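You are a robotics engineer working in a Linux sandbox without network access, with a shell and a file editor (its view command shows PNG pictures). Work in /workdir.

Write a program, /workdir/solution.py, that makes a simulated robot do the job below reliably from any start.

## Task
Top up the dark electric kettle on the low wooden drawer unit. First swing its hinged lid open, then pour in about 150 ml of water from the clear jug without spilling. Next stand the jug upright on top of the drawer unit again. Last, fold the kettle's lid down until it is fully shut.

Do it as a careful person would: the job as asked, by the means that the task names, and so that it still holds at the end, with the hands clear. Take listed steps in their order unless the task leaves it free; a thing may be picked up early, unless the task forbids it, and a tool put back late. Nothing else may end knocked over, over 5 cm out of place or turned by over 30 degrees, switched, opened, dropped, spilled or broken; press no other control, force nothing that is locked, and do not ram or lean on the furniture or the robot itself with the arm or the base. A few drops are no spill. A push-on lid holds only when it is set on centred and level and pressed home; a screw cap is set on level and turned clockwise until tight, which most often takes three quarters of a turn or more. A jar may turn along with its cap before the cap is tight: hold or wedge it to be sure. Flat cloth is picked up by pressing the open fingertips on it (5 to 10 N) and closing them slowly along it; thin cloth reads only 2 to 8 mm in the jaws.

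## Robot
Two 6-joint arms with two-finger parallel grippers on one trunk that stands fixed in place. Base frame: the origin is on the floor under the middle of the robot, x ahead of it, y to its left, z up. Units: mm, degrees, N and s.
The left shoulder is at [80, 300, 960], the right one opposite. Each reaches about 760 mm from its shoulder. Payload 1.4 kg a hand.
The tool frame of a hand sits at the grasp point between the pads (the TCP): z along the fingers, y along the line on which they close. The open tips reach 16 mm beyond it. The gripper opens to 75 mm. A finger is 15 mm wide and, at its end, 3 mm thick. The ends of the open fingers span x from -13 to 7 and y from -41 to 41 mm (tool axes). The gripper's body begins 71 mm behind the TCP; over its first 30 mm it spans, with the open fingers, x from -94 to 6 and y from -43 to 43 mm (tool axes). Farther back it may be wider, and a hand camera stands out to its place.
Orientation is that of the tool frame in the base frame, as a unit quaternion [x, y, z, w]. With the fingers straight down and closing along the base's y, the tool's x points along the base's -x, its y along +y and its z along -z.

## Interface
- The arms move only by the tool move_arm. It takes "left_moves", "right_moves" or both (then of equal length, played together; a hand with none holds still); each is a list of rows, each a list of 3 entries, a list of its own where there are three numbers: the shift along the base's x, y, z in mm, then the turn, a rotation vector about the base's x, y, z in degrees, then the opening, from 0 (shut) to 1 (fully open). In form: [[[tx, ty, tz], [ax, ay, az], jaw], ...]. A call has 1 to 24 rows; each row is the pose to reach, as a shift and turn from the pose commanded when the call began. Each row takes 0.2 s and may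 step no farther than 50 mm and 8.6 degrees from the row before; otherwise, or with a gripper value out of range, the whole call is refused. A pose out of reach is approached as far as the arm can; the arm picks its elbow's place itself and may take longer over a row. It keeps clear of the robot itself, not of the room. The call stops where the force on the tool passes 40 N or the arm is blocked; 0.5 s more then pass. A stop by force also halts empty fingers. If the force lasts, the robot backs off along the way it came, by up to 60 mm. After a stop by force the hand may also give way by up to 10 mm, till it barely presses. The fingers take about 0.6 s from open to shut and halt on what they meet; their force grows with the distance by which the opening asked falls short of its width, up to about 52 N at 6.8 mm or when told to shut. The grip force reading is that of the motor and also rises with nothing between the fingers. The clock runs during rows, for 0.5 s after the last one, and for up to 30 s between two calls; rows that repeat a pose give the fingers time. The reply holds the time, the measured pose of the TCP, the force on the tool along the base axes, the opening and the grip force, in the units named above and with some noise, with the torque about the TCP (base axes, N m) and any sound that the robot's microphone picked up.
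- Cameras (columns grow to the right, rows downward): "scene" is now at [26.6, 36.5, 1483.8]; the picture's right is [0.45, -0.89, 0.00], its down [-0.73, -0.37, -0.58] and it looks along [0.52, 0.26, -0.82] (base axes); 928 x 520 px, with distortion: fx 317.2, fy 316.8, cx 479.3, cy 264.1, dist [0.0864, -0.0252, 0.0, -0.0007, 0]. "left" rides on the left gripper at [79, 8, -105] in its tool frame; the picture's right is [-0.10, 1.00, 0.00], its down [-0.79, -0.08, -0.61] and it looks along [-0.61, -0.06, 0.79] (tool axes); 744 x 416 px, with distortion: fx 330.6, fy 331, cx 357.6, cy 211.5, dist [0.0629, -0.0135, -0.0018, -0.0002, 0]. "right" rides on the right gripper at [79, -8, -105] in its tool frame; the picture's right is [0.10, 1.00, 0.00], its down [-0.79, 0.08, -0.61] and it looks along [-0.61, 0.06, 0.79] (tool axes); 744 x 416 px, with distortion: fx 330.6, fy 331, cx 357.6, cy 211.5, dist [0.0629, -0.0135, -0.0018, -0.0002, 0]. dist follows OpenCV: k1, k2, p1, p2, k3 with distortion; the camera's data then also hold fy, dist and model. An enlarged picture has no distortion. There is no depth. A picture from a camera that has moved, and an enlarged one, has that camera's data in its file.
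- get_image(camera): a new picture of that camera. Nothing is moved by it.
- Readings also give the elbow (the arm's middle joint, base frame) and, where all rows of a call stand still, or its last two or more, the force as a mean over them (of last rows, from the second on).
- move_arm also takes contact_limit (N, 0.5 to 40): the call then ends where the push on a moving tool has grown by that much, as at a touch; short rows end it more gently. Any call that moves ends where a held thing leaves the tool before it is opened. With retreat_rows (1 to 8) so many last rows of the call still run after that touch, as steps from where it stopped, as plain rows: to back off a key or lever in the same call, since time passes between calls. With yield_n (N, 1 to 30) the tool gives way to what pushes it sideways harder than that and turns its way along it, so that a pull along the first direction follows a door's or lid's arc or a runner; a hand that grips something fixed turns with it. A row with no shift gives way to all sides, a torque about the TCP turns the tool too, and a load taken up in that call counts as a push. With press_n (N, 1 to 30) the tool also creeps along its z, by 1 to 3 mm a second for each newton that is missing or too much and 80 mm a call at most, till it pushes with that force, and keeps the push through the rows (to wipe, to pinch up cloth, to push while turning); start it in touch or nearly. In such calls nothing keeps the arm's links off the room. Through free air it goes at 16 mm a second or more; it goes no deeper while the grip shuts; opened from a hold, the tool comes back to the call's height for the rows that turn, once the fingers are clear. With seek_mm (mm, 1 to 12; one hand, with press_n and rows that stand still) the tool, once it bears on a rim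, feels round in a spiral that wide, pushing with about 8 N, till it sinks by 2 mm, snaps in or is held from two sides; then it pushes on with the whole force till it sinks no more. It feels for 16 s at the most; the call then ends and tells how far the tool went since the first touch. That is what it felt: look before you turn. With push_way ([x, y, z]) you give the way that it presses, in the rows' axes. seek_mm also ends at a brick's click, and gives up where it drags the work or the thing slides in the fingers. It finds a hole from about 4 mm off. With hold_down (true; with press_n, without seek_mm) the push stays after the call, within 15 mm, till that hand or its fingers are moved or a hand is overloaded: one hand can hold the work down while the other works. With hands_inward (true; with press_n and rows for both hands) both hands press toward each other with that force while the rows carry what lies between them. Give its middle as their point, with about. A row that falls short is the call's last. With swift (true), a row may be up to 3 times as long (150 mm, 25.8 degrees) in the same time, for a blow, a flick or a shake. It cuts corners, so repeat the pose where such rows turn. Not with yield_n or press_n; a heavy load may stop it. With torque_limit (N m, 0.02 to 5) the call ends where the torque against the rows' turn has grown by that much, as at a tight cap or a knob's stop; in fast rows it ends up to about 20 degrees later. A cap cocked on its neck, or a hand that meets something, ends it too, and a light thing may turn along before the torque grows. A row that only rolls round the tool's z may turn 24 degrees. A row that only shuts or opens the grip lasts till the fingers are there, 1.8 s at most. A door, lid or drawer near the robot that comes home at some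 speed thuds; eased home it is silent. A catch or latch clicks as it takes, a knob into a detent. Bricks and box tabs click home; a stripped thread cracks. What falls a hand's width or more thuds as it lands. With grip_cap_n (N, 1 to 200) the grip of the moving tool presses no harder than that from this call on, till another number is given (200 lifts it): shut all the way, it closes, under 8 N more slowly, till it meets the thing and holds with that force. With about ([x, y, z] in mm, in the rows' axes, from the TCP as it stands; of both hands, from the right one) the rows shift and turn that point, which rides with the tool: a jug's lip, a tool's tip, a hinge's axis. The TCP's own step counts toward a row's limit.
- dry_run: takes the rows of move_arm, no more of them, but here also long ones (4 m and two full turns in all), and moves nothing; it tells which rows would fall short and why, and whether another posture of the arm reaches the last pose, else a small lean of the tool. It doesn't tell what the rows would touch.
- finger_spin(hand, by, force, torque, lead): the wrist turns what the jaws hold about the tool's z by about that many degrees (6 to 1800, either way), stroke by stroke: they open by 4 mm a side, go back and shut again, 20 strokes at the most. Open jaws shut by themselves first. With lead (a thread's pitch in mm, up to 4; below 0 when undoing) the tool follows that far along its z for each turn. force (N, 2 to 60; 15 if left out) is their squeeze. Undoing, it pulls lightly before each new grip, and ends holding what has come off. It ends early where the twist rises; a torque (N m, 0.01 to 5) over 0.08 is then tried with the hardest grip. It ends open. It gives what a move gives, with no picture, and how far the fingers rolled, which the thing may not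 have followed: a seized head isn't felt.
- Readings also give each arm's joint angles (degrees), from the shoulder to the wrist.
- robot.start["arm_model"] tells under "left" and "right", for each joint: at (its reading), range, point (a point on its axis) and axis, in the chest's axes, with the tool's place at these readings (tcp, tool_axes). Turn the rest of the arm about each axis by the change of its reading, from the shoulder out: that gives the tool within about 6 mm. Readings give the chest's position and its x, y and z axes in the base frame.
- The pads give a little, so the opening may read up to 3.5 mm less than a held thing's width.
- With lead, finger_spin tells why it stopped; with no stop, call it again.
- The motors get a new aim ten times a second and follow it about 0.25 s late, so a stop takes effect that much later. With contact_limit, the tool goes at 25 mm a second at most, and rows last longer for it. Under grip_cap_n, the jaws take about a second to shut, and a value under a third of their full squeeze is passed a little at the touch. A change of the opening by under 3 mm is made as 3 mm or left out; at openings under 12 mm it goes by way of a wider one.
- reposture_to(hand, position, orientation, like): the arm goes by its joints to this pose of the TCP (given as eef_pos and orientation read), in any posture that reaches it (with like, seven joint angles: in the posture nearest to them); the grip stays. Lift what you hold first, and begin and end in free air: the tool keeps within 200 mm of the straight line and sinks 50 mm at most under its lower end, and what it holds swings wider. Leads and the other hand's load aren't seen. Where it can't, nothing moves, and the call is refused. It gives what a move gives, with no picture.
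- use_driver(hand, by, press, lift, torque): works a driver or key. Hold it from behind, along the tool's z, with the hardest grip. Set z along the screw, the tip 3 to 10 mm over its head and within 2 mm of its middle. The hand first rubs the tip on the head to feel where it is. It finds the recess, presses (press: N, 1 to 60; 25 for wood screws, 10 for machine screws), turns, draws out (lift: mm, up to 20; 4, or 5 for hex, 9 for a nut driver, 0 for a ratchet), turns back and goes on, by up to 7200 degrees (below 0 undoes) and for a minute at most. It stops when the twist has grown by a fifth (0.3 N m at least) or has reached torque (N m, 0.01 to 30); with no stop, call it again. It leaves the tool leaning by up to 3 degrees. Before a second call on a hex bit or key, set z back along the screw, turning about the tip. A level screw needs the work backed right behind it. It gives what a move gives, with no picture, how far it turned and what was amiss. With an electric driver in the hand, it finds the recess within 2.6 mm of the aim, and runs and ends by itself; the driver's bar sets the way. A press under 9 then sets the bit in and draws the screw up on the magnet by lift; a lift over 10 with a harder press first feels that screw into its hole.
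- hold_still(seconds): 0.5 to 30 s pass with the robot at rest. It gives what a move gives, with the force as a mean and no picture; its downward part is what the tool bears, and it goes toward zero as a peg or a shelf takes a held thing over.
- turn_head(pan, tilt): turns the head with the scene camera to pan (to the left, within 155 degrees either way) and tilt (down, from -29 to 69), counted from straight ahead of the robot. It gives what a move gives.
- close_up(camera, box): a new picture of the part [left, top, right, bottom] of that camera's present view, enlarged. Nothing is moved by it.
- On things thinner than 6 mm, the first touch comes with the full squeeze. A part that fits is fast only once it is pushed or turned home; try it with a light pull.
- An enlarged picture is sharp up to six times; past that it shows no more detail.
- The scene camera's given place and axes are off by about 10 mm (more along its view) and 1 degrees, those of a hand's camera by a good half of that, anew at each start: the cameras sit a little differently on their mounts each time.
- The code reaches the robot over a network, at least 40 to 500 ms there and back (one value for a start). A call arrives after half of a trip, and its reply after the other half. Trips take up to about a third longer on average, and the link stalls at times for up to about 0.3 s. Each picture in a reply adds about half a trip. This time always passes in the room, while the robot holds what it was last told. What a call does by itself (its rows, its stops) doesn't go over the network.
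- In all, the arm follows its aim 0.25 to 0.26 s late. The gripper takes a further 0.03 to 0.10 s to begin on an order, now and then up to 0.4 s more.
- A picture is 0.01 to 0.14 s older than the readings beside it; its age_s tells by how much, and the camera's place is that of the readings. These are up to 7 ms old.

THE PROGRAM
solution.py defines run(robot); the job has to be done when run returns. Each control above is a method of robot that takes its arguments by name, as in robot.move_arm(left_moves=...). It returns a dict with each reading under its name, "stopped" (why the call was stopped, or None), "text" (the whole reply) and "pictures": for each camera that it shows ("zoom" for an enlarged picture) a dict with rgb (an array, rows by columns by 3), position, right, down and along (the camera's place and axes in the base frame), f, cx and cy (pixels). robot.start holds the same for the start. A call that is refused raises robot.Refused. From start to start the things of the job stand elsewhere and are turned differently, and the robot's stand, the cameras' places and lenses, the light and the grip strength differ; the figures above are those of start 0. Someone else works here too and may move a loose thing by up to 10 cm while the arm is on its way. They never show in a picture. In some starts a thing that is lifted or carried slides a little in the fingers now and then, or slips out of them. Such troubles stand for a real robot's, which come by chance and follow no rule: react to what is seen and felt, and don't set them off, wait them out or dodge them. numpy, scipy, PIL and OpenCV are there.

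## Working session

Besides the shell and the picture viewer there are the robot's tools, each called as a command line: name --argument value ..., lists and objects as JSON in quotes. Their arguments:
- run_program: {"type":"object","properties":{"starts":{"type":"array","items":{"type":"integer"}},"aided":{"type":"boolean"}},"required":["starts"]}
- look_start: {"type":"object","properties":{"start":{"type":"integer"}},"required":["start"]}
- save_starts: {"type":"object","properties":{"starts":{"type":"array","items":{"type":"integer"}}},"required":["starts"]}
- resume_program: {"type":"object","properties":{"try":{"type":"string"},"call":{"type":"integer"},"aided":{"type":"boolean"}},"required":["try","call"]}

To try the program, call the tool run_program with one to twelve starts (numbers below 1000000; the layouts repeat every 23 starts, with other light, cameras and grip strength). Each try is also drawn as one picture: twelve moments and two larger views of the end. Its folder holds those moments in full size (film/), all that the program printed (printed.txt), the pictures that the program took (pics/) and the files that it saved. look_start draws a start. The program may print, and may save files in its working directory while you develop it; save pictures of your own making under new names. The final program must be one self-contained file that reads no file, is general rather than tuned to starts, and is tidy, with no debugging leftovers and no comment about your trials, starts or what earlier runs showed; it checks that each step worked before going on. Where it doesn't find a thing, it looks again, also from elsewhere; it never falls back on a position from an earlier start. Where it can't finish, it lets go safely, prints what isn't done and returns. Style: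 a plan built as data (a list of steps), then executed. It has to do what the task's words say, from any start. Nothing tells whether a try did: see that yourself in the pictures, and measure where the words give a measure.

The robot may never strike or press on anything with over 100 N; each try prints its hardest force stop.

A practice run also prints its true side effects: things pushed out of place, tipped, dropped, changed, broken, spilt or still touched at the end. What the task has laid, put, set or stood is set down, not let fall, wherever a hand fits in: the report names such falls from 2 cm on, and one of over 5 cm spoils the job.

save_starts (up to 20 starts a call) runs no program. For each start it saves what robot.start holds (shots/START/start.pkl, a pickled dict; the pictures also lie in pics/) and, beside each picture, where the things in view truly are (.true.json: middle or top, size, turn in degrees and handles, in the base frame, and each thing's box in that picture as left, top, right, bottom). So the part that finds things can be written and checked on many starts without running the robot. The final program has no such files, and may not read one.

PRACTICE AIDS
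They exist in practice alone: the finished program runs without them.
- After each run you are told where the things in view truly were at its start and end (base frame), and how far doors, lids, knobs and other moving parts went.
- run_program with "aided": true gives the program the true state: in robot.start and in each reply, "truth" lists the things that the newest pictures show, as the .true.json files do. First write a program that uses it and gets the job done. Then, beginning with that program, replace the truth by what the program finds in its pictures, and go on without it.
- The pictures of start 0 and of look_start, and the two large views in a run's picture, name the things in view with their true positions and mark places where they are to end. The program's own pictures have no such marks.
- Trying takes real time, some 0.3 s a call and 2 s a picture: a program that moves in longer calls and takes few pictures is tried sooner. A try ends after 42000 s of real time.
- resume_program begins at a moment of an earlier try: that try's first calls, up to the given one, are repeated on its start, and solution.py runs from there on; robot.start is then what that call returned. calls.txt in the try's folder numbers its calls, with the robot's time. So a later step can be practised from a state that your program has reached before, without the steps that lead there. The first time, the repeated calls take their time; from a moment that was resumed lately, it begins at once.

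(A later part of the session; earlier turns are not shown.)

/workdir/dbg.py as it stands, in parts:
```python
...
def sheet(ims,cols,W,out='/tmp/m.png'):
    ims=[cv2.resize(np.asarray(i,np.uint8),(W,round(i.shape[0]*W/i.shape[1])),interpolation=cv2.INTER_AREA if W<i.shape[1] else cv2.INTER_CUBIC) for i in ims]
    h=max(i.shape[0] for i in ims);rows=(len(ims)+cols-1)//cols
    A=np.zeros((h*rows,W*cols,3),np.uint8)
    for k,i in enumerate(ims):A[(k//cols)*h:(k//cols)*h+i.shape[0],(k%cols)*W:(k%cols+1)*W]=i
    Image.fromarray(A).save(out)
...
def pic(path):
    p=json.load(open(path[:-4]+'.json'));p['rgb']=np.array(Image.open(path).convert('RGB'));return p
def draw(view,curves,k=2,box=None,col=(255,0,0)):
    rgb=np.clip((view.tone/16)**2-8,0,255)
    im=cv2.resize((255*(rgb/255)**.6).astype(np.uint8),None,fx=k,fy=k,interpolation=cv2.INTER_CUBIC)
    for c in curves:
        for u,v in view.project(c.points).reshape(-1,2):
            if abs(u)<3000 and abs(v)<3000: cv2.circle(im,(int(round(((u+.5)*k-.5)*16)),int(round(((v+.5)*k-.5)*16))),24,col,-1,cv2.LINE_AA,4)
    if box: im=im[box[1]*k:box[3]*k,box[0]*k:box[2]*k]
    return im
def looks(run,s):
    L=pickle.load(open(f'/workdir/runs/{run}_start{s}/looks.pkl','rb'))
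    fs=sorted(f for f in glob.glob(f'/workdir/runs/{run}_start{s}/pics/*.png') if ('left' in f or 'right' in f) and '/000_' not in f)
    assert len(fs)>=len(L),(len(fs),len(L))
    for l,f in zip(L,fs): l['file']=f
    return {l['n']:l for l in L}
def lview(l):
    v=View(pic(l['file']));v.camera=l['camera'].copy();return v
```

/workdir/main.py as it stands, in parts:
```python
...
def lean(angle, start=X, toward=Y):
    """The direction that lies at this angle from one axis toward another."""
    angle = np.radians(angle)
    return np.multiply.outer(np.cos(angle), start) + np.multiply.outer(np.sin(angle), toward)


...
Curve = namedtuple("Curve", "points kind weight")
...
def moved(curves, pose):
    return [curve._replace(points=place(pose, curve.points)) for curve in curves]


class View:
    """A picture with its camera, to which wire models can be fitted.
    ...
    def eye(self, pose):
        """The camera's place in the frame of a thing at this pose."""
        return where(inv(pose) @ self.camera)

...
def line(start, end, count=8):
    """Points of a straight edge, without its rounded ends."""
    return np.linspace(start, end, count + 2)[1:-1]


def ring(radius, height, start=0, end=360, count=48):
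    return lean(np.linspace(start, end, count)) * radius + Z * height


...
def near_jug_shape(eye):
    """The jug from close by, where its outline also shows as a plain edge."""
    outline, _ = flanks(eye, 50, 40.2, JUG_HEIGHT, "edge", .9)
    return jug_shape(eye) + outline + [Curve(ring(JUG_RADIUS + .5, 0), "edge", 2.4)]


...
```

run_program --starts '[42,35,28,31]' --aided true

```text
start 42: the program ran to its end; ended at 149 s after 91 calls; force stops 0; side effects: water jug tipped; spilled 223 ml or g; paper carton was pushed out of place; water jug was dropped, not set down; something was spilt; picture: runs/030_start42/film.png
truly, at the start (base frame, mm): kettle lid middle [603.0, -17.0, 830.0], turned to -0.0 degrees (shut 0.0, open 85.0); water jug middle [441.0, 64.0, 660.0], turned -136.0 degrees; electric kettle middle [621.0, -32.0, 719.0], turned -40.0 degrees; pedestal top top [678.0, 49.0, 600.0], turned -45.0 degrees; tissue pack middle [661.0, 187.0, 761.0], turned -137.0 degrees; tissue pack middle [661.0, 187.0, 726.0], turned -133.0 degrees; tissue pack middle [661.0, 187.0, 691.0], turned -137.0 degrees; tissue pack middle [661.0, 187.0, 656.0], turned -133.0 degrees; clear tub middle [668.0, 202.0, 670.0], turned -135.0 degrees; cup lid middle [771.0, -403.0, 894.0], turned -135.0 degrees; takeaway cup middle [771.0, -403.0, 805.0], turned -135.0 degrees; pedestal key middle [621.0, -234.0, 538.0], turned -135.0 degrees; pedestal lock middle [636.0, -222.0, 538.0], turned to 90.0 degrees (shut 0.0, open 90.0); kettle base middle [605.0, -18.0, 611.0], turned -40.0 degrees; small card box middle [827.0, -304.0, 767.0], turned -105.0 degrees
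truly, at the end (base frame, mm): kettle lid middle [657.0, -54.0, 896.0], turned to 84.8 degrees (shut 0.0, open 85.0); water jug middle [-375.0, 19.0, 35.0], turned -107.0 degrees; electric kettle middle [623.0, -31.0, 719.0], turned -36.0 degrees; tissue pack middle [661.0, 187.0, 761.0], turned -137.0 degrees; tissue pack middle [661.0, 187.0, 726.0], turned -133.0 degrees; tissue pack middle [661.0, 187.0, 691.0], turned -137.0 degrees; cup lid middle [771.0, -403.0, 894.0], turned -135.0 degrees; tissue pack middle [661.0, 187.0, 656.0], turned -133.0 degrees; clear tub middle [668.0, 202.0, 670.0], turned -135.0 degrees; takeaway cup middle [771.0, -403.0, 805.0], turned -135.0 degrees
truly, parts that move: kettle lid turns from 0 (shut) to 85 (open) degrees: -0 at the start, -0 to 85 on the way, 84.8 at the end; pedestal lock turns from 0 (shut) to 90 (open) degrees: 90 at the start, 90 to 90 on the way, 90 at the end; pedestal top drawer slides from 0 (shut) to 330 (open) mm: 0 at the start, 0 to 0 on the way, 0 at the end; desk lamp power button slides from 0 (shut) to 2 (open) mm: -0 at the start, -0 to -0 on the way, -0 at the end; desk lamp head turns from 0 (shut) to 60 (open) degrees: 48 at the start, 48 to 48 on the way, 48 at the end; pedestal middle drawer slides from 0 (shut) to 330 (open) mm: 0 at the start, 0 to 0 on the way, 0 at the end
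Setback: the left arm was stopped: stopped in row 8 (left hand): the held thing left the tool; the commanded pose is now the measured one.
Stopped, as the jug is nowhere to be seen. Not done: pour the water and stand the jug down; shut the lid.

start 35: the program ran to its end; ended at 424 s after 258 calls; force stops 0; side effects: none; picture: runs/030_start35/film.png
truly, at the start (base frame, mm): kettle lid middle [533.0, -17.0, 830.0], turned to -0.0 degrees (shut 0.0, open 85.0); water jug middle [422.0, 113.0, 660.0], turned 47.0 degrees; electric kettle middle [551.0, -32.0, 719.0], turned -40.0 degrees; pedestal top top [607.0, 49.0, 600.0], turned -45.0 degrees; tissue pack middle [590.0, 187.0, 761.0], turned -137.0 degrees; tissue pack middle [590.0, 187.0, 726.0], turned -133.0 degrees; tissue pack middle [590.0, 187.0, 691.0], turned -137.0 degrees; cup lid middle [700.0, -403.0, 894.0], turned -135.0 degrees; tissue pack middle [590.0, 187.0, 656.0], turned -133.0 degrees; clear tub middle [598.0, 202.0, 670.0], turned -135.0 degrees; takeaway cup middle [700.0, -403.0, 805.0], turned -135.0 degrees; tissue pack middle [590.0, 187.0, 621.0], turned -137.0 degrees; small card box middle [757.0, -304.0, 767.0], turned -105.0 degrees; pedestal key middle [550.0, -234.0, 538.0], turned -135.0 degrees; pedestal lock middle [565.0, -222.0, 538.0], turned to 90.0 degrees (shut 0.0, open 90.0); kettle switch middle [617.0, -88.0, 639.0], turned to 0.0 degrees (shut 0.0, open 14.0)
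truly, at the end (base frame, mm): kettle lid middle [534.0, -16.0, 830.0], turned to -0.0 degrees (shut 0.0, open 85.0); water jug middle [465.0, 101.0, 660.0], turned 52.0 degrees; electric kettle middle [552.0, -31.0, 719.0], turned -37.0 degrees; pedestal top top [607.0, 49.0, 600.0], turned -45.0 degrees; tissue pack middle [590.0, 187.0, 761.0], turned -137.0 degrees; tissue pack middle [590.0, 187.0, 726.0], turned -133.0 degrees; tissue pack middle [590.0, 187.0, 691.0], turned -137.0 degrees; cup lid middle [700.0, -403.0, 894.0], turned -135.0 degrees; tissue pack middle [590.0, 187.0, 656.0], turned -133.0 degrees; takeaway cup middle [700.0, -403.0, 805.0], turned -135.0 degrees; clear tub middle [598.0, 202.0, 670.0], turned -135.0 degrees; tissue pack middle [590.0, 187.0, 621.0], turned -137.0 degrees; small card box middle [757.0, -304.0, 767.0], turned -105.0 degrees
truly, parts that move: kettle lid turns from 0 (shut) to 85 (open) degrees: -0 at the start, -0 to 85 on the way, -0 at the end; pedestal lock turns from 0 (shut) to 90 (open) degrees: 90 at the start, 90 to 90 on the way, 90 at the end; kettle switch turns from 0 (shut) to 14 (open) degrees: 0 at the start, 0 to 0 on the way, 0 at the end; pedestal top drawer slides from 0 (shut) to 330 (open) mm: 0 at the start, 0 to 0 on the way, 0 at the end; desk lamp head turns from 0 (shut) to 60 (open) degrees: 48 at the start, 48 to 48 on the way, 48 at the end; desk lamp power button slides from 0 (shut) to 2 (open) mm: -0 at the start, -0 to -0 on the way, -0 at the end; pedestal middle drawer slides from 0 (shut) to 330 (open) mm: 0 at the start, 0 to 0 on the way, 0 at the end
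Setback: the jug has slid in the fingers.
Setback: the jug does not show in the hand.
Done: about 148 ml poured, the jug stands, the lid is shut.

start 28: the program ran to its end; ended at 220 s after 153 calls; force stops 0; side effects: none; picture: runs/030_start28/film.png
truly, at the start (base frame, mm): kettle lid middle [533.0, -17.0, 830.0], turned to -0.0 degrees (shut 0.0, open 85.0); water jug middle [425.0, 110.0, 660.0], turned -136.0 degrees; electric kettle middle [551.0, -32.0, 719.0], turned -40.0 degrees; pedestal top top [607.0, 49.0, 600.0], turned -45.0 degrees; tissue pack middle [590.0, 187.0, 761.0], turned -137.0 degrees; tissue pack middle [590.0, 187.0, 726.0], turned -133.0 degrees; tissue pack middle [590.0, 187.0, 691.0], turned -137.0 degrees; tissue pack middle [590.0, 187.0, 656.0], turned -133.0 degrees; clear tub middle [598.0, 202.0, 670.0], turned -135.0 degrees; takeaway cup middle [700.0, -403.0, 805.0], turned -135.0 degrees; tissue pack middle [590.0, 187.0, 621.0], turned -137.0 degrees; small card box middle [757.0, -304.0, 767.0], turned -105.0 degrees; pedestal key middle [550.0, -234.0, 538.0], turned -135.0 degrees; kettle switch middle [617.0, -88.0, 639.0], turned to 0.0 degrees (shut 0.0, open 14.0); pedestal lock middle [565.0, -222.0, 538.0], turned to 90.0 degrees (shut 0.0, open 90.0); kettle base middle [534.0, -18.0, 611.0], turned -40.0 degrees
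truly, at the end (base frame, mm): kettle lid middle [534.0, -16.0, 830.0], turned to -0.0 degrees (shut 0.0, open 85.0); water jug middle [445.0, 95.0, 660.0], turned -131.0 degrees; electric kettle middle [552.0, -31.0, 719.0], turned -37.0 degrees; tissue pack middle [595.0, 188.0, 761.0], turned -137.0 degrees; tissue pack middle [595.0, 188.0, 726.0], turned -133.0 degrees; tissue pack middle [595.0, 188.0, 691.0], turned -137.0 degrees; cup lid middle [700.0, -403.0, 894.0], turned -135.0 degrees; takeaway cup middle [700.0, -403.0, 805.0], turned -135.0 degrees; tissue pack middle [595.0, 188.0, 656.0], turned -133.0 degrees; clear tub middle [603.0, 202.0, 670.0], turned -136.0 degrees; tissue pack middle [595.0, 188.0, 621.0], turned -137.0 degrees; small card box middle [757.0, -304.0, 767.0], turned -105.0 degrees
truly, parts that move: kettle lid turns from 0 (shut) to 85 (open) degrees: -0 at the start, -0 to 85 on the way, -0 at the end; kettle switch turns from 0 (shut) to 14 (open) degrees: 0 at the start, 0 to 0 on the way, 0 at the end; pedestal lock turns from 0 (shut) to 90 (open) degrees: 90 at the start, 90 to 90 on the way, 90 at the end; pedestal top drawer slides from 0 (shut) to 330 (open) mm: 0 at the start, 0 to 0 on the way, 0 at the end; desk lamp head turns from 0 (shut) to 60 (open) degrees: 48 at the start, 48 to 48 on the way, 48 at the end; desk lamp power button slides from 0 (shut) to 2 (open) mm: -0 at the start, -0 to -0 on the way, -0 at the end; pedestal middle drawer slides from 0 (shut) to 330 (open) mm: 0 at the start, 0 to 0 on the way, 0 at the end
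Done: about 150 ml poured, the jug stands, the lid is shut.

start 31: the program ran to its end; ended at 220 s after 142 calls; force stops 0; side effects: none; picture: runs/030_start31/film.png
truly, at the start (base frame, mm): kettle lid middle [533.0, -17.0, 830.0], turned to -0.0 degrees (shut 0.0, open 85.0); water jug middle [413.0, 112.0, 660.0], turned -139.0 degrees; electric kettle middle [551.0, -32.0, 719.0], turned -40.0 degrees; pedestal top top [607.0, 49.0, 600.0], turned -45.0 degrees; tissue pack middle [590.0, 187.0, 761.0], turned -137.0 degrees; tissue pack middle [590.0, 187.0, 726.0], turned -133.0 degrees; tissue pack middle [590.0, 187.0, 691.0], turned -137.0 degrees; cup lid middle [700.0, -403.0, 894.0], turned -135.0 degrees; tissue pack middle [590.0, 187.0, 656.0], turned -133.0 degrees; clear tub middle [598.0, 202.0, 670.0], turned -135.0 degrees; takeaway cup middle [700.0, -403.0, 805.0], turned -135.0 degrees; tissue pack middle [590.0, 187.0, 621.0], turned -137.0 degrees; small card box middle [757.0, -304.0, 767.0], turned -105.0 degrees; pedestal key middle [550.0, -234.0, 538.0], turned -135.0 degrees; pedestal lock middle [565.0, -222.0, 538.0], turned to 90.0 degrees (shut 0.0, open 90.0); kettle switch middle [617.0, -88.0, 639.0], turned to 0.0 degrees (shut 0.0, open 14.0)
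truly, at the end (base frame, mm): kettle lid middle [534.0, -17.0, 830.0], turned to -0.0 degrees (shut 0.0, open 85.0); water jug middle [430.0, 99.0, 660.0], turned -135.0 degrees; electric kettle middle [552.0, -31.0, 719.0], turned -37.0 degrees; tissue pack middle [593.0, 188.0, 761.0], turned -138.0 degrees; tissue pack middle [593.0, 188.0, 726.0], turned -134.0 degrees; cup lid middle [700.0, -403.0, 894.0], turned -135.0 degrees; tissue pack middle [593.0, 188.0, 691.0], turned -138.0 degrees; takeaway cup middle [700.0, -403.0, 805.0], turned -135.0 degrees; tissue pack middle [593.0, 188.0, 656.0], turned -134.0 degrees; clear tub middle [601.0, 202.0, 670.0], turned -136.0 degrees; tissue pack middle [593.0, 188.0, 621.0], turned -138.0 degrees; small card box middle [757.0, -304.0, 767.0], turned -105.0 degrees
truly, parts that move: kettle lid turns from 0 (shut) to 85 (open) degrees: -0 at the start, -0 to 85 on the way, -0 at the end; pedestal lock turns from 0 (shut) to 90 (open) degrees: 90 at the start, 90 to 90 on the way, 90 at the end; kettle switch turns from 0 (shut) to 14 (open) degrees: 0 at the start, 0 to 0 on the way, 0 at the end; pedestal top drawer slides from 0 (shut) to 330 (open) mm: 0 at the start, 0 to 0 on the way, 0 at the end; desk lamp head turns from 0 (shut) to 60 (open) degrees: 48 at the start, 48 to 48 on the way, 48 at the end; desk lamp power button slides from 0 (shut) to 2 (open) mm: -0 at the start, -0 to -0 on the way, -0 at the end; pedestal middle drawer slides from 0 (shut) to 330 (open) mm: 0 at the start, 0 to 0 on the way, 0 at the end
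Done: about 155 ml poured, the jug stands, the lid is shut.
```

```bash
cd /workdir && python sl.py 030
```

```text
28: (lid -0.5/-0.0) K.48 K.42 k.60 L.52 k.67 pop10 (lid 83.8/83.0) [V249.0 .08] [V499.0 .06] [V502.6 .06] [V56.0 .06] [V258.3 .08] [V133.3 .06] [V245.6 .40] j.36 j.27 j.27 j.24 j.24 j.31 j.31 <tilt 67.7/69> j.29 [V112.2 .36] <tilt 69.2/70> j.30 [V92.2 .29] j.24 j.30 slidez-0.3r0.3 [V246.2 .09] [V139.5 .08] [V129.0 .07] [V341.6 .06] [V523.5 .07] [V122.9 .04] [V96.0 .33] (lid 79.9/82.8) k.66 L.57 k.64 press18 (lid 0.1/-0.0)
31: (lid -0.3/-0.0) K.37 K.38 k.66 L.57 k.63 pop9 (lid 82.9/84.6) [V277.6 .43] j.27 j.27 j.31 j.26 j.25 j.23 j.25 <tilt 64.6/64> j.24 [V177.0 .29] <tilt 68.6/68> j.25 [V128.8 .24] j.27 j.27 slidez3.2r0.7 [V239.7 .10] [V458.6 .06] [V122.4 .42] (lid 83.7/84.6) k.65 L.58 k.66 press18 (lid 0.2/-0.0)
35: (lid -0.3/-0.0) K.40 K.37 k.66 L.55 k.65 pop12 (lid 82.6/85.0) [V212.6 .47] j.35 j.26 j.34 j.36 j.25 j.15 
      !![bring_jug_to_kettle] the jug has slid in the fingers
      j.31 j.38 [V211.7 .44] j.33 j.26 j.33 j.34 j.15 
      !![lift_jug] the jug does not show in the hand
      j.15 j.36 [V211.5 .41] j.35 j.27 j.31 j.35 j.22 j.23 j.28 <tilt 71.3/72> j.26 [V63.2 .18] j.21 j.33 slidez3.2r-1.7 [V224.7 .11] [V81.2 .40] j.36 j.26 j.30 j.30 j.28 j.24 j.29 <tilt 73.7/74> j.27 [V64.8 .18] j.28 j.28 slidez-0.0r1.2 [V64.6 .41] (lid 82.9/85.0) k.69 L.59 k.65 press18 (lid -0.3/-0.0)
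42: (lid -0.4/-0.0) K.44 K.45 k.58 L.48 k.55 pop7 (lid 84.1/84.8) [V268.0 .48] j.41 j.31 j.35 j.33 
      !![lift_jug] the left arm was stopped: stopped in row 8 (left hand): the held th
      [V256.1 .08] [V312.2 .07] [V243.8 .03] [V548.1 .07] [V333.1 .07] [V314.4 .05] [V238.0 .07] [V389.5 .03] [V276.0 .10] [V31.3 .06] [V75.2 .06] [V213.4 .06] [V263.3 .08] [V374.9 .06] [V63.9 .07] [V565.0 .03] 
      !![water_is_poured] the jug is nowhere to be seen
     
```

```bash
cd /workdir && sed -n '/>> grip_jug/,/>> clear/p' runs/030_start42/log.txt | cut -c1-330; echo; sed -n '/>> grip_jug/,$p' runs/030_start35/log.txt | sed 's/| lid.*y-3[0-9].0 J/J/' | cut -c1-170 | head -90
```

```text
>> grip_jug #49
   #50 t94.6 l n11 P 423.0 121.9 890.1 F -5.8 3.8 -0.5 w74.4 | lid 84.8 K 623.0 -31.0 719.0 t1 y-36.0 J 441.0 64.0 660.0 t0 y-136.0
   #51 t96.5 l n5 P 423.5 120.7 793.5 F 1.0 0.4 3.4 w74.4 | lid 84.8 K 623.0 -31.0 719.0 t1 y-36.0 J 441.0 64.0 660.0 t0 y-136.0
   look #52 left
   fit near_jug_shape sc 0.41 move 4.5 5.9 -7.9 turn 1.7 -2.2 -0.0
   #53 t99.9 l n6 P 439.0 125.7 743.9 F 1.1 -0.1 2.0 w34.1 | lid 84.8 K 623.0 -31.0 719.0 t1 y-36.0 J 441.0 64.0 660.0 t0 y-136.0
   look #54 left
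   fit near_jug_shape sc 0.31 move 4.1 -3.0 -1.6 turn -0.8 0.4 -0.0
   #55 t103.7 l n9 P 458.9 124.3 679.9 F -3.9 1.3 4.6 w34.1 | lid 84.8 K 623.0 -31.0 719.0 t1 y-36.0 J 441.0 64.0 660.0 t0 y-136.0
   #56 t106.3 l n7 P 458.8 125.1 679.9 F -2.6 0.6 3.5 w7.8 | lid 84.8 K 623.0 -31.0 719.0 t1 y-36.0 J 439.0 63.0 663.0 t3 y-137.0
   look #57 left
   fit held_jug_shape sc 0.35 slide 1.9 -0.5 2.4 2.7 2.3
<< grip_jug None lid 84.1 V 268.0 offL 13.7 3.5 -14.7 offR -2.3 -1.3 -16.4 skew -1.3 0.3 1.4 |  lid 84.8 K 623.0 -31.0 719.0 t1 y-36.0 J 439.0 63.0 663.0 t3 y-137.0
>> lift_jug #57
   #58 t109.1 l n5 P 458.0 127.5 712.8 F 3.5 -1.5 -5.7 w7.8 | lid 84.8 K 623.0 -31.0 719.0 t1 y-36.0 J 439.0 68.0 692.0 t4 y-137.0   est J 463.3 81.2 689.1 t0.5
   look #59 left
   fit held_jug_shape sc 0.33 slide 2.1 -1.4 3.4 0.1 2.4
   #60 t112.8 l n18 P 470.1 121.8 808.6 F 0.0 -0.9 -0.4 w0.0 | lid 84.8 K 623.0 -31.0 719.0 t1 y-36.0 J -155.0 252.0 364.0 t94 y-140.0 heard: thud stopped in row 8 (left hand): the held thing left the tool; the commanded pose is now the measured one   est J 478.7 74.6 788.8 t7.0
!! the left arm was stopped: stopped in row 8 (left hand): the held thing left the tool; the commanded pose is now the measured one
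>> clear_hands #60

>> grip_jug #62
   #63 t95.2 l n9 P 373.0 131.3 893.8 F -1.0 2.5 1.0 w74.7 J 422.0 113.0 660.0 t0 y47.0
   #64 t96.9 l n5 P 375.7 130.4 798.3 F -1.4 0.5 2.5 w74.7 J 422.0 113.0 660.0 t0 y47.0
   look #65 left
   fit near_jug_shape sc 0.35 move 5.1 5.8 -8.0 turn 0.2 -2.0 0.0
   #66 t99.8 l n6 P 392.4 137.5 752.6 F 0.9 0.5 2.5 w33.3 J 422.0 113.0 660.0 t0 y47.0
   look #67 left
   fit near_jug_shape sc 0.26 move 1.4 -4.5 0.5 turn 0.3 0.5 0.0
   #68 t102.8 l n8 P 409.6 135.0 690.0 F -1.6 0.6 3.2 w33.3 J 422.0 113.0 660.0 t0 y47.0
   #69 t105.3 l n7 P 411.4 134.5 691.0 F -2.3 0.8 4.5 w6.3 J 424.0 113.0 662.0 t4 y51.0
   look #70 left
   fit held_jug_shape sc 0.34 slide 0.9 -3.2 3.6 -1.8 3.6
<< grip_jug None lid 82.6 V 212.6 offL -11.8 -0.8 -12.5 offR -6.7 -4.5 -18.9 skew 3.4 -0.1 3.5 |  lid 85.0 K 551.0 -31.0 719.0 t1 y-37.0 J 424.0 113.0 662.0 t4 y51.0
>> lift_jug #70
   #71 t107.5 l n5 P 410.9 136.2 727.1 F -0.1 0.4 -5.7 w6.3 J 422.0 117.0 695.0 t1 y51.0   est J 402.2 94.9 696.5 t1.3
   look #72 left
   fit held_jug_shape sc 0.36 slide 1.1 -1.7 3.6 -1.8 3.4
   #73 t112.4 l n18 P 394.1 148.5 938.2 F -2.7 2.2 -6.1 w6.3 J 404.0 126.0 905.0 t1 y51.0   est J 384.0 107.0 907.7 t1.5
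   look #74 left
   fit held_jug_shape sc 0.25 slide 0.9 -2.7 3.4 -2.0 3.0
<< lift_jug None lid 82.6 V 212.6 offL -11.8 -0.8 -12.5 offR -6.7 -4.5 -18.9 skew 3.4 -0.1 3.5 |  lid 85.0 K 551.0 -31.0 719.0 t1 y-37.0 J 404.0 126.0 905.0 t1 y51.0
>> bring_jug_to_kettle #74
   fit round_parts sc 0.40 move 5.1 3.9 -6.9 turn 0.0 0.4 0.0
   fit shape sc 0.32 move -0.1 -0.1 0.1 turn 0.0 0.1 -4.5
   fit shape sc 0.32 move -0.7 -0.0 1.0 turn -0.1 -0.0 0.2
   fit round_parts sc 0.51 move 0.3 6.1 6.7 turn -0.7 0.9 0.0
   fit shape sc 0.41 move 1.8 0.0 -3.0 turn 0.0 0.2 -0.4
   fit shape sc 0.42 move 0.9 -0.2 -1.4 turn 0.1 0.1 -0.9
   #78 t121.3 l n19 P 543.0 124.1 969.8 F -5.0 2.0 -4.8 w6.3 J 542.0 111.0 925.0 t26 y8.0   est J 513.0 104.0 919.1 t25.4
   #79 t122.4 l n2 P 543.4 124.4 966.6 F -4.2 0.8 -4.3 w6.3 J 542.0 111.0 922.0 t26 y7.0   est J 512.9 104.8 915.8 t25.5
   look #80 left
   fit held_jug_shape sc 0.15 slide -0.2 0.4 -3.2 -13.9 0.6
!! the jug has slid in the fingers
>> clear_hands #80
   #81 t127.8 l n21 P 409.5 140.7 939.8 F 4.4 -2.8 -1.8 w6.3 J 414.0 117.0 908.0 t13 y52.0   est J 394.7 97.8 904.8 t0.4
   look #82 left
   fit held_jug_shape sc 0.31 slide 1.0 -1.7 3.2 -1.5 3.6
   #83 t132.8 l n18 P 421.3 127.7 733.9 F 0.7 1.1 1.0 w6.3 J 433.0 109.0 702.0 t0 y52.0   est J 410.9 86.6 702.9 t0.6
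   look #84 left
   fit held_jug_shape sc 0.38 slide 0.9 -1.9 3.5 -1.7 3.2
   #85 t135.9 l n9 P 426.2 123.0 701.9 F -2.0 0.0 0.0 w6.3 J 437.0 104.0 670.0 t1 y51.0   est J 415.7 82.0 671.0 t0.5
   #86 t137.0 l n2 P 428.2 124.5 697.0 F -3.4 -0.7 0.7 w6.3 J 439.0 104.0 666.0 t1 y51.0   est J 418.1 83.4 666.1 t0.6
   #87 t138.3 l n3 P 427.5 123.3 691.8 F -1.6 0.5 0.2 w6.3 J 439.0 104.0 660.0 t1 y52.0   est J 417.5 82.2 661.0 t0.7
   #88 t139.5 l n3 P 431.8 122.3 691.7 F -2.3 0.0 4.2 w6.3 J 443.0 101.0 661.0 t1 y51.0   est J 421.9 81.0 661.0 t1.5
   #89 t141.4 l n6 P 431.3 121.7 691.3 F 1.7 -1.5 0.9 w6.3 J 443.0 101.0 661.0 t1 y51.0
   #90 t143.7 l n7 P 431.1 121.5 691.2 F 1.6 -0.7 -0.3 w37.2 J 444.0 101.0 660.0 t0 y52.0
   #91 t147.6 l n16 P 406.2 112.4 887.9 F 0.4 1.1 -2.0 w37.2 J 444.0 101.0 660.0 t0 y52.0
   #92 t150.3 l n10 P 368.6 306.2 941.5 F -7.5 -0.1 -1.4 w75.0 J 444.0 101.0 660.0 t0 y52.0
<< clear_hands None lid 82.6 V 212.6 offL -11.8 -0.8 -12.5 offR -6.7 -4.5 -18.9 skew 3.4 -0.1 3.5 |  lid 85.0 K 551.0 -31.0 719.0 t1 y-37.0 J 444.0 101.0 660.0 t0 y52.0
>> water_is_poured #92
   fit jug_shape sc 0.59 move -8.4 -0.5 14.8 turn -0.2 -1.0 0.0
   water 211.7 sc 0.44 ()
<< water_is_poured False lid 82.6 V 211.7 offL -11.8 -0.8 -12.5 offR -6.7 -4.5 -18.9 skew 3.4 -0.1 3.5 |  lid 85.0 K 551.0 -31.0 719.0 t1 y-37.0 J 444.0 101.0 660.0 t0 y5
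>> grip_jug #96
   #97 t155.6 l n10 P 403.6 122.4 891.5 F -4.3 2.5 -0.6 w75.0 J 444.0 101.0 660.0 t0 y52.0
   #98 t157.3 l n5 P 405.4 123.8 795.7 F -0.8 -0.4 2.6 w75.0 J 444.0 101.0 660.0 t0 y52.0
   look #99 left
   fit near_jug_shape sc 0.33 move -2.6 2.1 -8.8 turn 1.0 -0.4 0.0
   #100 t160.0 l n6 P 415.9 124.5 750.3 F 0.1 1.1 2.0 w34.2 J 444.0 101.0 660.0 t0 y52.0
   #101 t161.1 l n2 P 418.6 123.5 752.1 F -0.4 1.3 -2.4 w34.2 J 444.0 101.0 660.0 t0 y52.0
   #102 t162.2 l n2 P 418.6 122.2 753.7 F 2.9 -1.6 -5.7 w34.2 J 444.0 101.0 660.0 t0 y52.0
   look #103 left
   fit near_jug_shape sc 0.26 move -0.6 -0.0 2.1 turn -0.6 0.8 -0.0
   #104 t165.3 l n8 P 433.2 122.1 694.6 F -2.5 0.2 3.1 w34.2 J 444.0 101.0 660.0 t0 y52.0
   #105 t166.4 l n2 P 436.7 122.0 694.0 F -2.4 1.0 1.9 w34.2 J 444.0 101.0 660.0 t0 y52.0
   #106 t167.4 l n2 P 437.0 122.9 694.3 F 1.0 -1.9 -2.5 w34.2 J 444.0 101.0 660.0 t0 y52.0
   #107 t168.5 l n2 P 432.8 122.4 692.4 F 2.0 -1.5 -2.0 w34.2 J 444.0 101.0 660.0 t0 y52.0
   #108 t169.6 l n2 P 433.4 124.9 692.7 F 1.7 -0.7 -2.4 w34.2 J 444.0 101.0 660.0 t0 y52.0
   #109 t171.9 l n7 P 435.0 124.2 693.4 F 2.4 -0.8 0.3 w6.9 J 443.0 103.0 661.0 t2 y50.0
   look #110 left
   fit held_jug_shape sc 0.33 slide 1.7 -2.0 1.4 -0.8 2.0
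<< grip_jug None lid 82.6 V 211.7 offL -11.8 -0.8 -12.5 offR -6.7 -4.5 -18.9 skew 2.8 -0.3 3.3 |  lid 85.0 K 551.0 -31.0 719.0 t1 y-37.0 J 443.0 103.0 661.0 t2 y50.0
>> lift_jug #110
   #111 t174.2 l n5 P 434.7 126.4 729.2 F 3.6 -1.9 -7.5 w6.9 J 442.0 107.0 694.0 t0 y50.0   est J 423.3 84.3 696.8 t1.2
   look #112 left
   fit held_jug_shape sc 0.34 slide 0.1 -1.4 1.6 -0.7 1.8
   #113 t179.1 l n18 P 417.4 141.2 938.5 F 0.1 -1.9 -5.8 w6.9 J 424.0 118.0 903.0 t1 y50.0   est J 405.3 97.4 906.4 t1.1
   look #114 left
   fit held_jug_shape sc 0.15 slide 0.1 -1.4 1.6 -0.7 1.8
!! the jug does not show in the hand
>> clear_hands #114
   look #115 left
   fit held_jug_shape sc 0.15 slide 0.1 -1.4 1.6 -0.7 1.8
   #116 t184.5 l n18 P 433.2 128.2 739.6 F -1.8 1.1 -0.3 w6.9 J 441.0 109.0 706.0 t1 y50.0   est J 421.3 84.6 707.4 t1.2
   #117 t185.6 l n2 P 431.0 130.8 735.4 F -3.2 0.9 -0.9 w6.9 J 438.0 110.0 702.0 t1 y50.0   est J 418.7 87.3 703.1 t0.2
   look #118 left
   fit held_jug_shape sc 0.36 slide 0.1 -1.4 1.4 -0.6 2.0
   #119 t188.5 l n9 P 435.1 127.1 703.2 F -1.6 1.5 -0.3 w6.9 J 443.0 108.0 669.0 t0 y50.0   est J 422.4 83.6 670.7 t0.2
   #120 t189.8 l n2 P 436.3 126.3 696.1 F -3.1 2.2 1.6 w6.9 J 444.0 108.0 662.0 t0 y50.0   est J 423.7 82.8 663.6 t0.2
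   #121 t190.9 l n2 P 438.1 125.8 693.3 F -1.6 1.2 2.3 w6.9 J 446.0 106.0 660.0 t0 y50.0   est J 425.8 82.2 660.9 t0.8
```

```bash
cd /workdir && ls runs/030_start42/pics | grep zoom.png | head -8; tail -32 runs/030_start42/calls.txt | head -8 | cut -c1-200; python - <<'E'
from dbg import *
fs=sorted(glob.glob('/workdir/runs/030_start42/pics/*_zoom.png'))
v=View(pic(fs[2]))
c=np.array([678,49,600.]);a=lean(-45)*200;b=lean(45)*200
cs=[c+a+b,c+a-b,c-a-b,c-a+b,c+a+b]
sheet([draw(v,[Curve(line(p,q,20),'edge',1) for p,q in zip(cs,cs[1:])]+[Curve(ring(39,0)+[441,64,600],'edge',1)],2)],1,1300)
E
```

```text
003_zoom.png
057_zoom.png
060_zoom.png
061_zoom.png
083_zoom.png
084_zoom.png
085_zoom.png
086_zoom.png
60 112.8 s move_arm
61 115.0 s move_arm
62 119.1 s move_arm
63 122.0 s move_arm
64 123.4 s turn_head
65 123.8 s get_image
66 124.5 s close_up
67 125.3 s close_up
```

View /tmp/m.png

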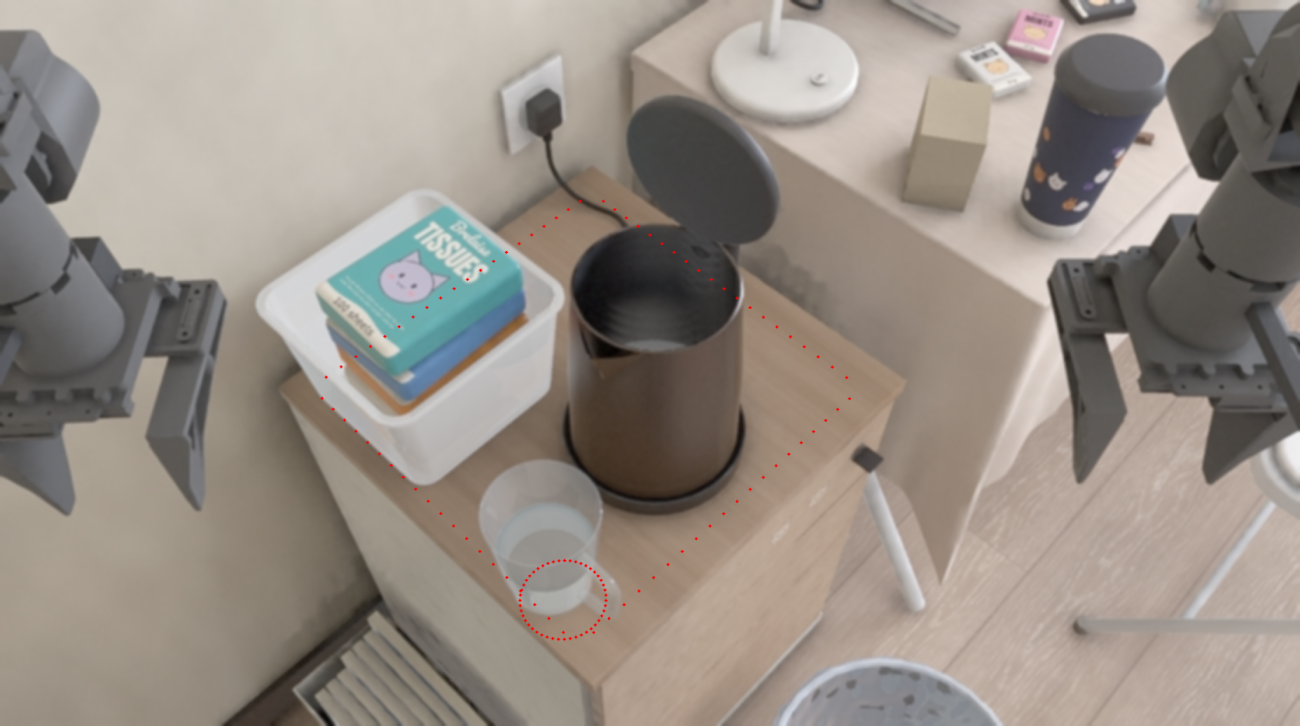

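```bash
cd /workdir && python - <<'E'
from dbg import *
for s in (28,31):
    print(s,[(n,l['step'][:8],l['T']['clear tub']['centre'][0]) for n,l in looks('030',s).items() if 'clear tub' in l['T'] and l['side']=='left'])
L=looks('030',35)
ims=[]
for n in (74,80,114,118):
    l=L[n];v=lview(l);P=l['tool']@l['held']
    ims.append(draw(v,moved(near_jug_shape(v.eye(P)),P),1))
sheet(ims,2,744)
E
sed -n '/>> grip_jug/,/<< grip/p' runs/030_start28/log.txt | sed 's/| lid.*y-3[0-9].0 J/J/' | cut -c1-170;sed -n '/>> stand/,/<< stand/p' runs/030_start28/log.txt | sed 's/| lid.*y-3[0-9].0 J/J/' | cut -c1-170
```

```text
28 [(5, 'reach_fo', 598.0), (6, 'reach_fo', 598.0), (8, 'reach_fo', 598.0), (65, 'grip_jug', 598.0), (67, 'grip_jug', 598.0), (74, 'grip_jug', 602.0), (76, 'lift_jug', 602.0), (78, 'lift_jug', 602.0), (83, 'bring_ju', 602.0), (86, 'pour', 602.0), (92, 'pour', 602.0), (98, 'pour', 602.0), (100, 'stand_ju', 602.0), (103, 'stand_ju', 602.0)]
31 [(5, 'reach_fo', 598.0), (6, 'reach_fo', 598.0), (9, 'reach_fo', 598.0), (59, 'grip_jug', 598.0), (64, 'grip_jug', 598.0), (71, 'grip_jug', 600.0), (73, 'lift_jug', 600.0), (75, 'lift_jug', 600.0), (82, 'bring_ju', 600.0), (84, 'pour', 600.0), (90, 'pour', 600.0), (96, 'pour', 600.0), (98, 'stand_ju', 600.0), (100, 'stand_ju', 600.0)]
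>> grip_jug #62
   #63 t83.7 l n8 P 408.5 161.0 896.2 F 1.5 0.3 2.7 w75.0 J 425.0 110.0 660.0 t0 y-136.0
   #64 t85.3 l n5 P 411.1 159.1 802.5 F 0.7 -0.2 3.3 w75.0 J 425.0 110.0 660.0 t0 y-136.0
   look #65 left
   fit near_jug_shape sc 0.36 move 0.2 3.5 -7.8 turn 1.8 0.1 0.0
   #66 t87.6 l n5 P 426.4 161.1 758.5 F 0.3 0.7 3.6 w33.5 J 425.0 110.0 660.0 t0 y-136.0
   look #67 left
   fit near_jug_shape sc 0.27 move 2.2 -2.2 -1.3 turn -0.3 -1.3 0.0
   #68 t90.7 l n9 P 440.3 160.8 695.9 F -5.2 -0.2 5.9 w33.5 J 425.0 110.0 660.0 t0 y-136.0
   #69 t91.7 l n2 P 443.1 161.0 695.5 F -5.0 1.3 6.7 w33.5 J 425.0 110.0 660.0 t0 y-136.0
   #70 t92.7 l n2 P 445.0 160.4 695.8 F -4.2 -0.2 4.3 w33.5 J 425.0 110.0 660.0 t0 y-136.0
   #71 t93.6 l n2 P 444.7 160.1 695.5 F -3.1 -0.7 6.1 w33.5 J 425.0 110.0 660.0 t0 y-136.0
   #72 t94.6 l n2 P 444.6 160.7 695.3 F -4.6 0.5 6.9 w33.5 J 425.0 110.0 660.0 t0 y-136.0
   #73 t96.8 l n7 P 444.3 162.1 694.8 F -1.8 0.2 6.2 w6.8 J 429.0 108.0 662.0 t2 y-132.0
   look #74 left
   fit held_jug_shape sc 0.27 slide 1.5 -0.2 -0.3 0.6 2.4
<< grip_jug None lid 83.8 V 245.6 offL -9.1 1.7 9.0 offR -2.9 19.2 27.9 skew 2.7 -3.9 -1.5 |  lid 83.0 K 552.0 -31.0 719.0 t1 y-37.0 J 429.0 108.0 662.0 t2 y-132.0
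>> stand_jug_down #98
   #99 t147.4 l n22 P 434.8 163.2 938.1 F 5.0 -3.0 -1.3 w6.2 J 418.0 108.0 900.0 t0 y-132.0   est J 422.2 113.8 902.8 t0.4
   look #100 left
   fit held_jug_shape sc 0.24 slide 1.0 -0.8 -0.7 0.6 2.5
   #101 t151.8 l n17 P 449.9 152.1 736.3 F -1.8 1.6 1.8 w6.2 J 436.0 101.0 700.0 t1 y-131.0   est J 438.1 102.5 700.6 t0.6
   #102 t152.8 l n2 P 447.3 155.3 736.0 F 2.2 -0.7 -6.0 w6.2 J 432.0 104.0 698.0 t1 y-132.0   est J 434.9 106.0 699.8 t0.2
   look #103 left
   fit held_jug_shape sc 0.30 slide 1.4 -0.3 -0.3 0.3 2.3
   #104 t155.5 l n9 P 453.8 148.6 706.1 F -1.4 1.0 0.7 w6.2 J 439.0 98.0 669.0 t1 y-132.0   est J 440.5 99.5 670.6 t0.2
   #105 t156.5 l n2 P 453.8 149.1 700.3 F -0.9 1.3 2.5 w6.2 J 439.0 98.0 664.0 t1 y-132.0   est J 440.8 100.2 664.5 t0.2
   #106 t157.4 l n2 P 456.6 149.1 696.6 F -3.9 2.6 3.1 w6.2 J 441.0 96.0 661.0 t1 y-132.0   est J 444.0 99.8 661.2 t0.7
   #107 t158.6 l n3 P 458.3 146.6 696.7 F -3.3 1.7 8.2 w6.2 J 444.0 95.0 661.0 t1 y-132.0   est J 445.6 97.3 661.3 t1.1
   #108 t160.4 l n6 P 458.8 147.3 697.2 F 3.2 -1.3 0.0 w6.2 J 444.0 95.0 661.0 t1 y-132.0
   #109 t162.6 l n7 P 458.0 146.9 696.4 F 1.8 -1.2 0.1 w37.2 J 446.0 95.0 660.0 t0 y-131.0
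   #110 t166.4 l n16 P 424.9 140.9 890.8 F 1.0 0.8 -3.0 w37.2 J 445.0 95.0 660.0 t0 y-131.0
   #111 t168.8 l n9 P 362.3 310.6 941.6 F -2.3 -1.1 -1.2 w75.0 J 445.0 95.0 660.0 t0 y-131.0
<< stand_jug_down None lid 84.2 V 96.2 offL -9.1 1.7 9.0 offR -2.9 19.2 27.9 skew 2.7 -3.9 -1.5 |  lid 82.8 K 552.0 -31.0 719.0 t1 y-37.0 J 445.0 95.0 660.0 t0 y-131.0
```

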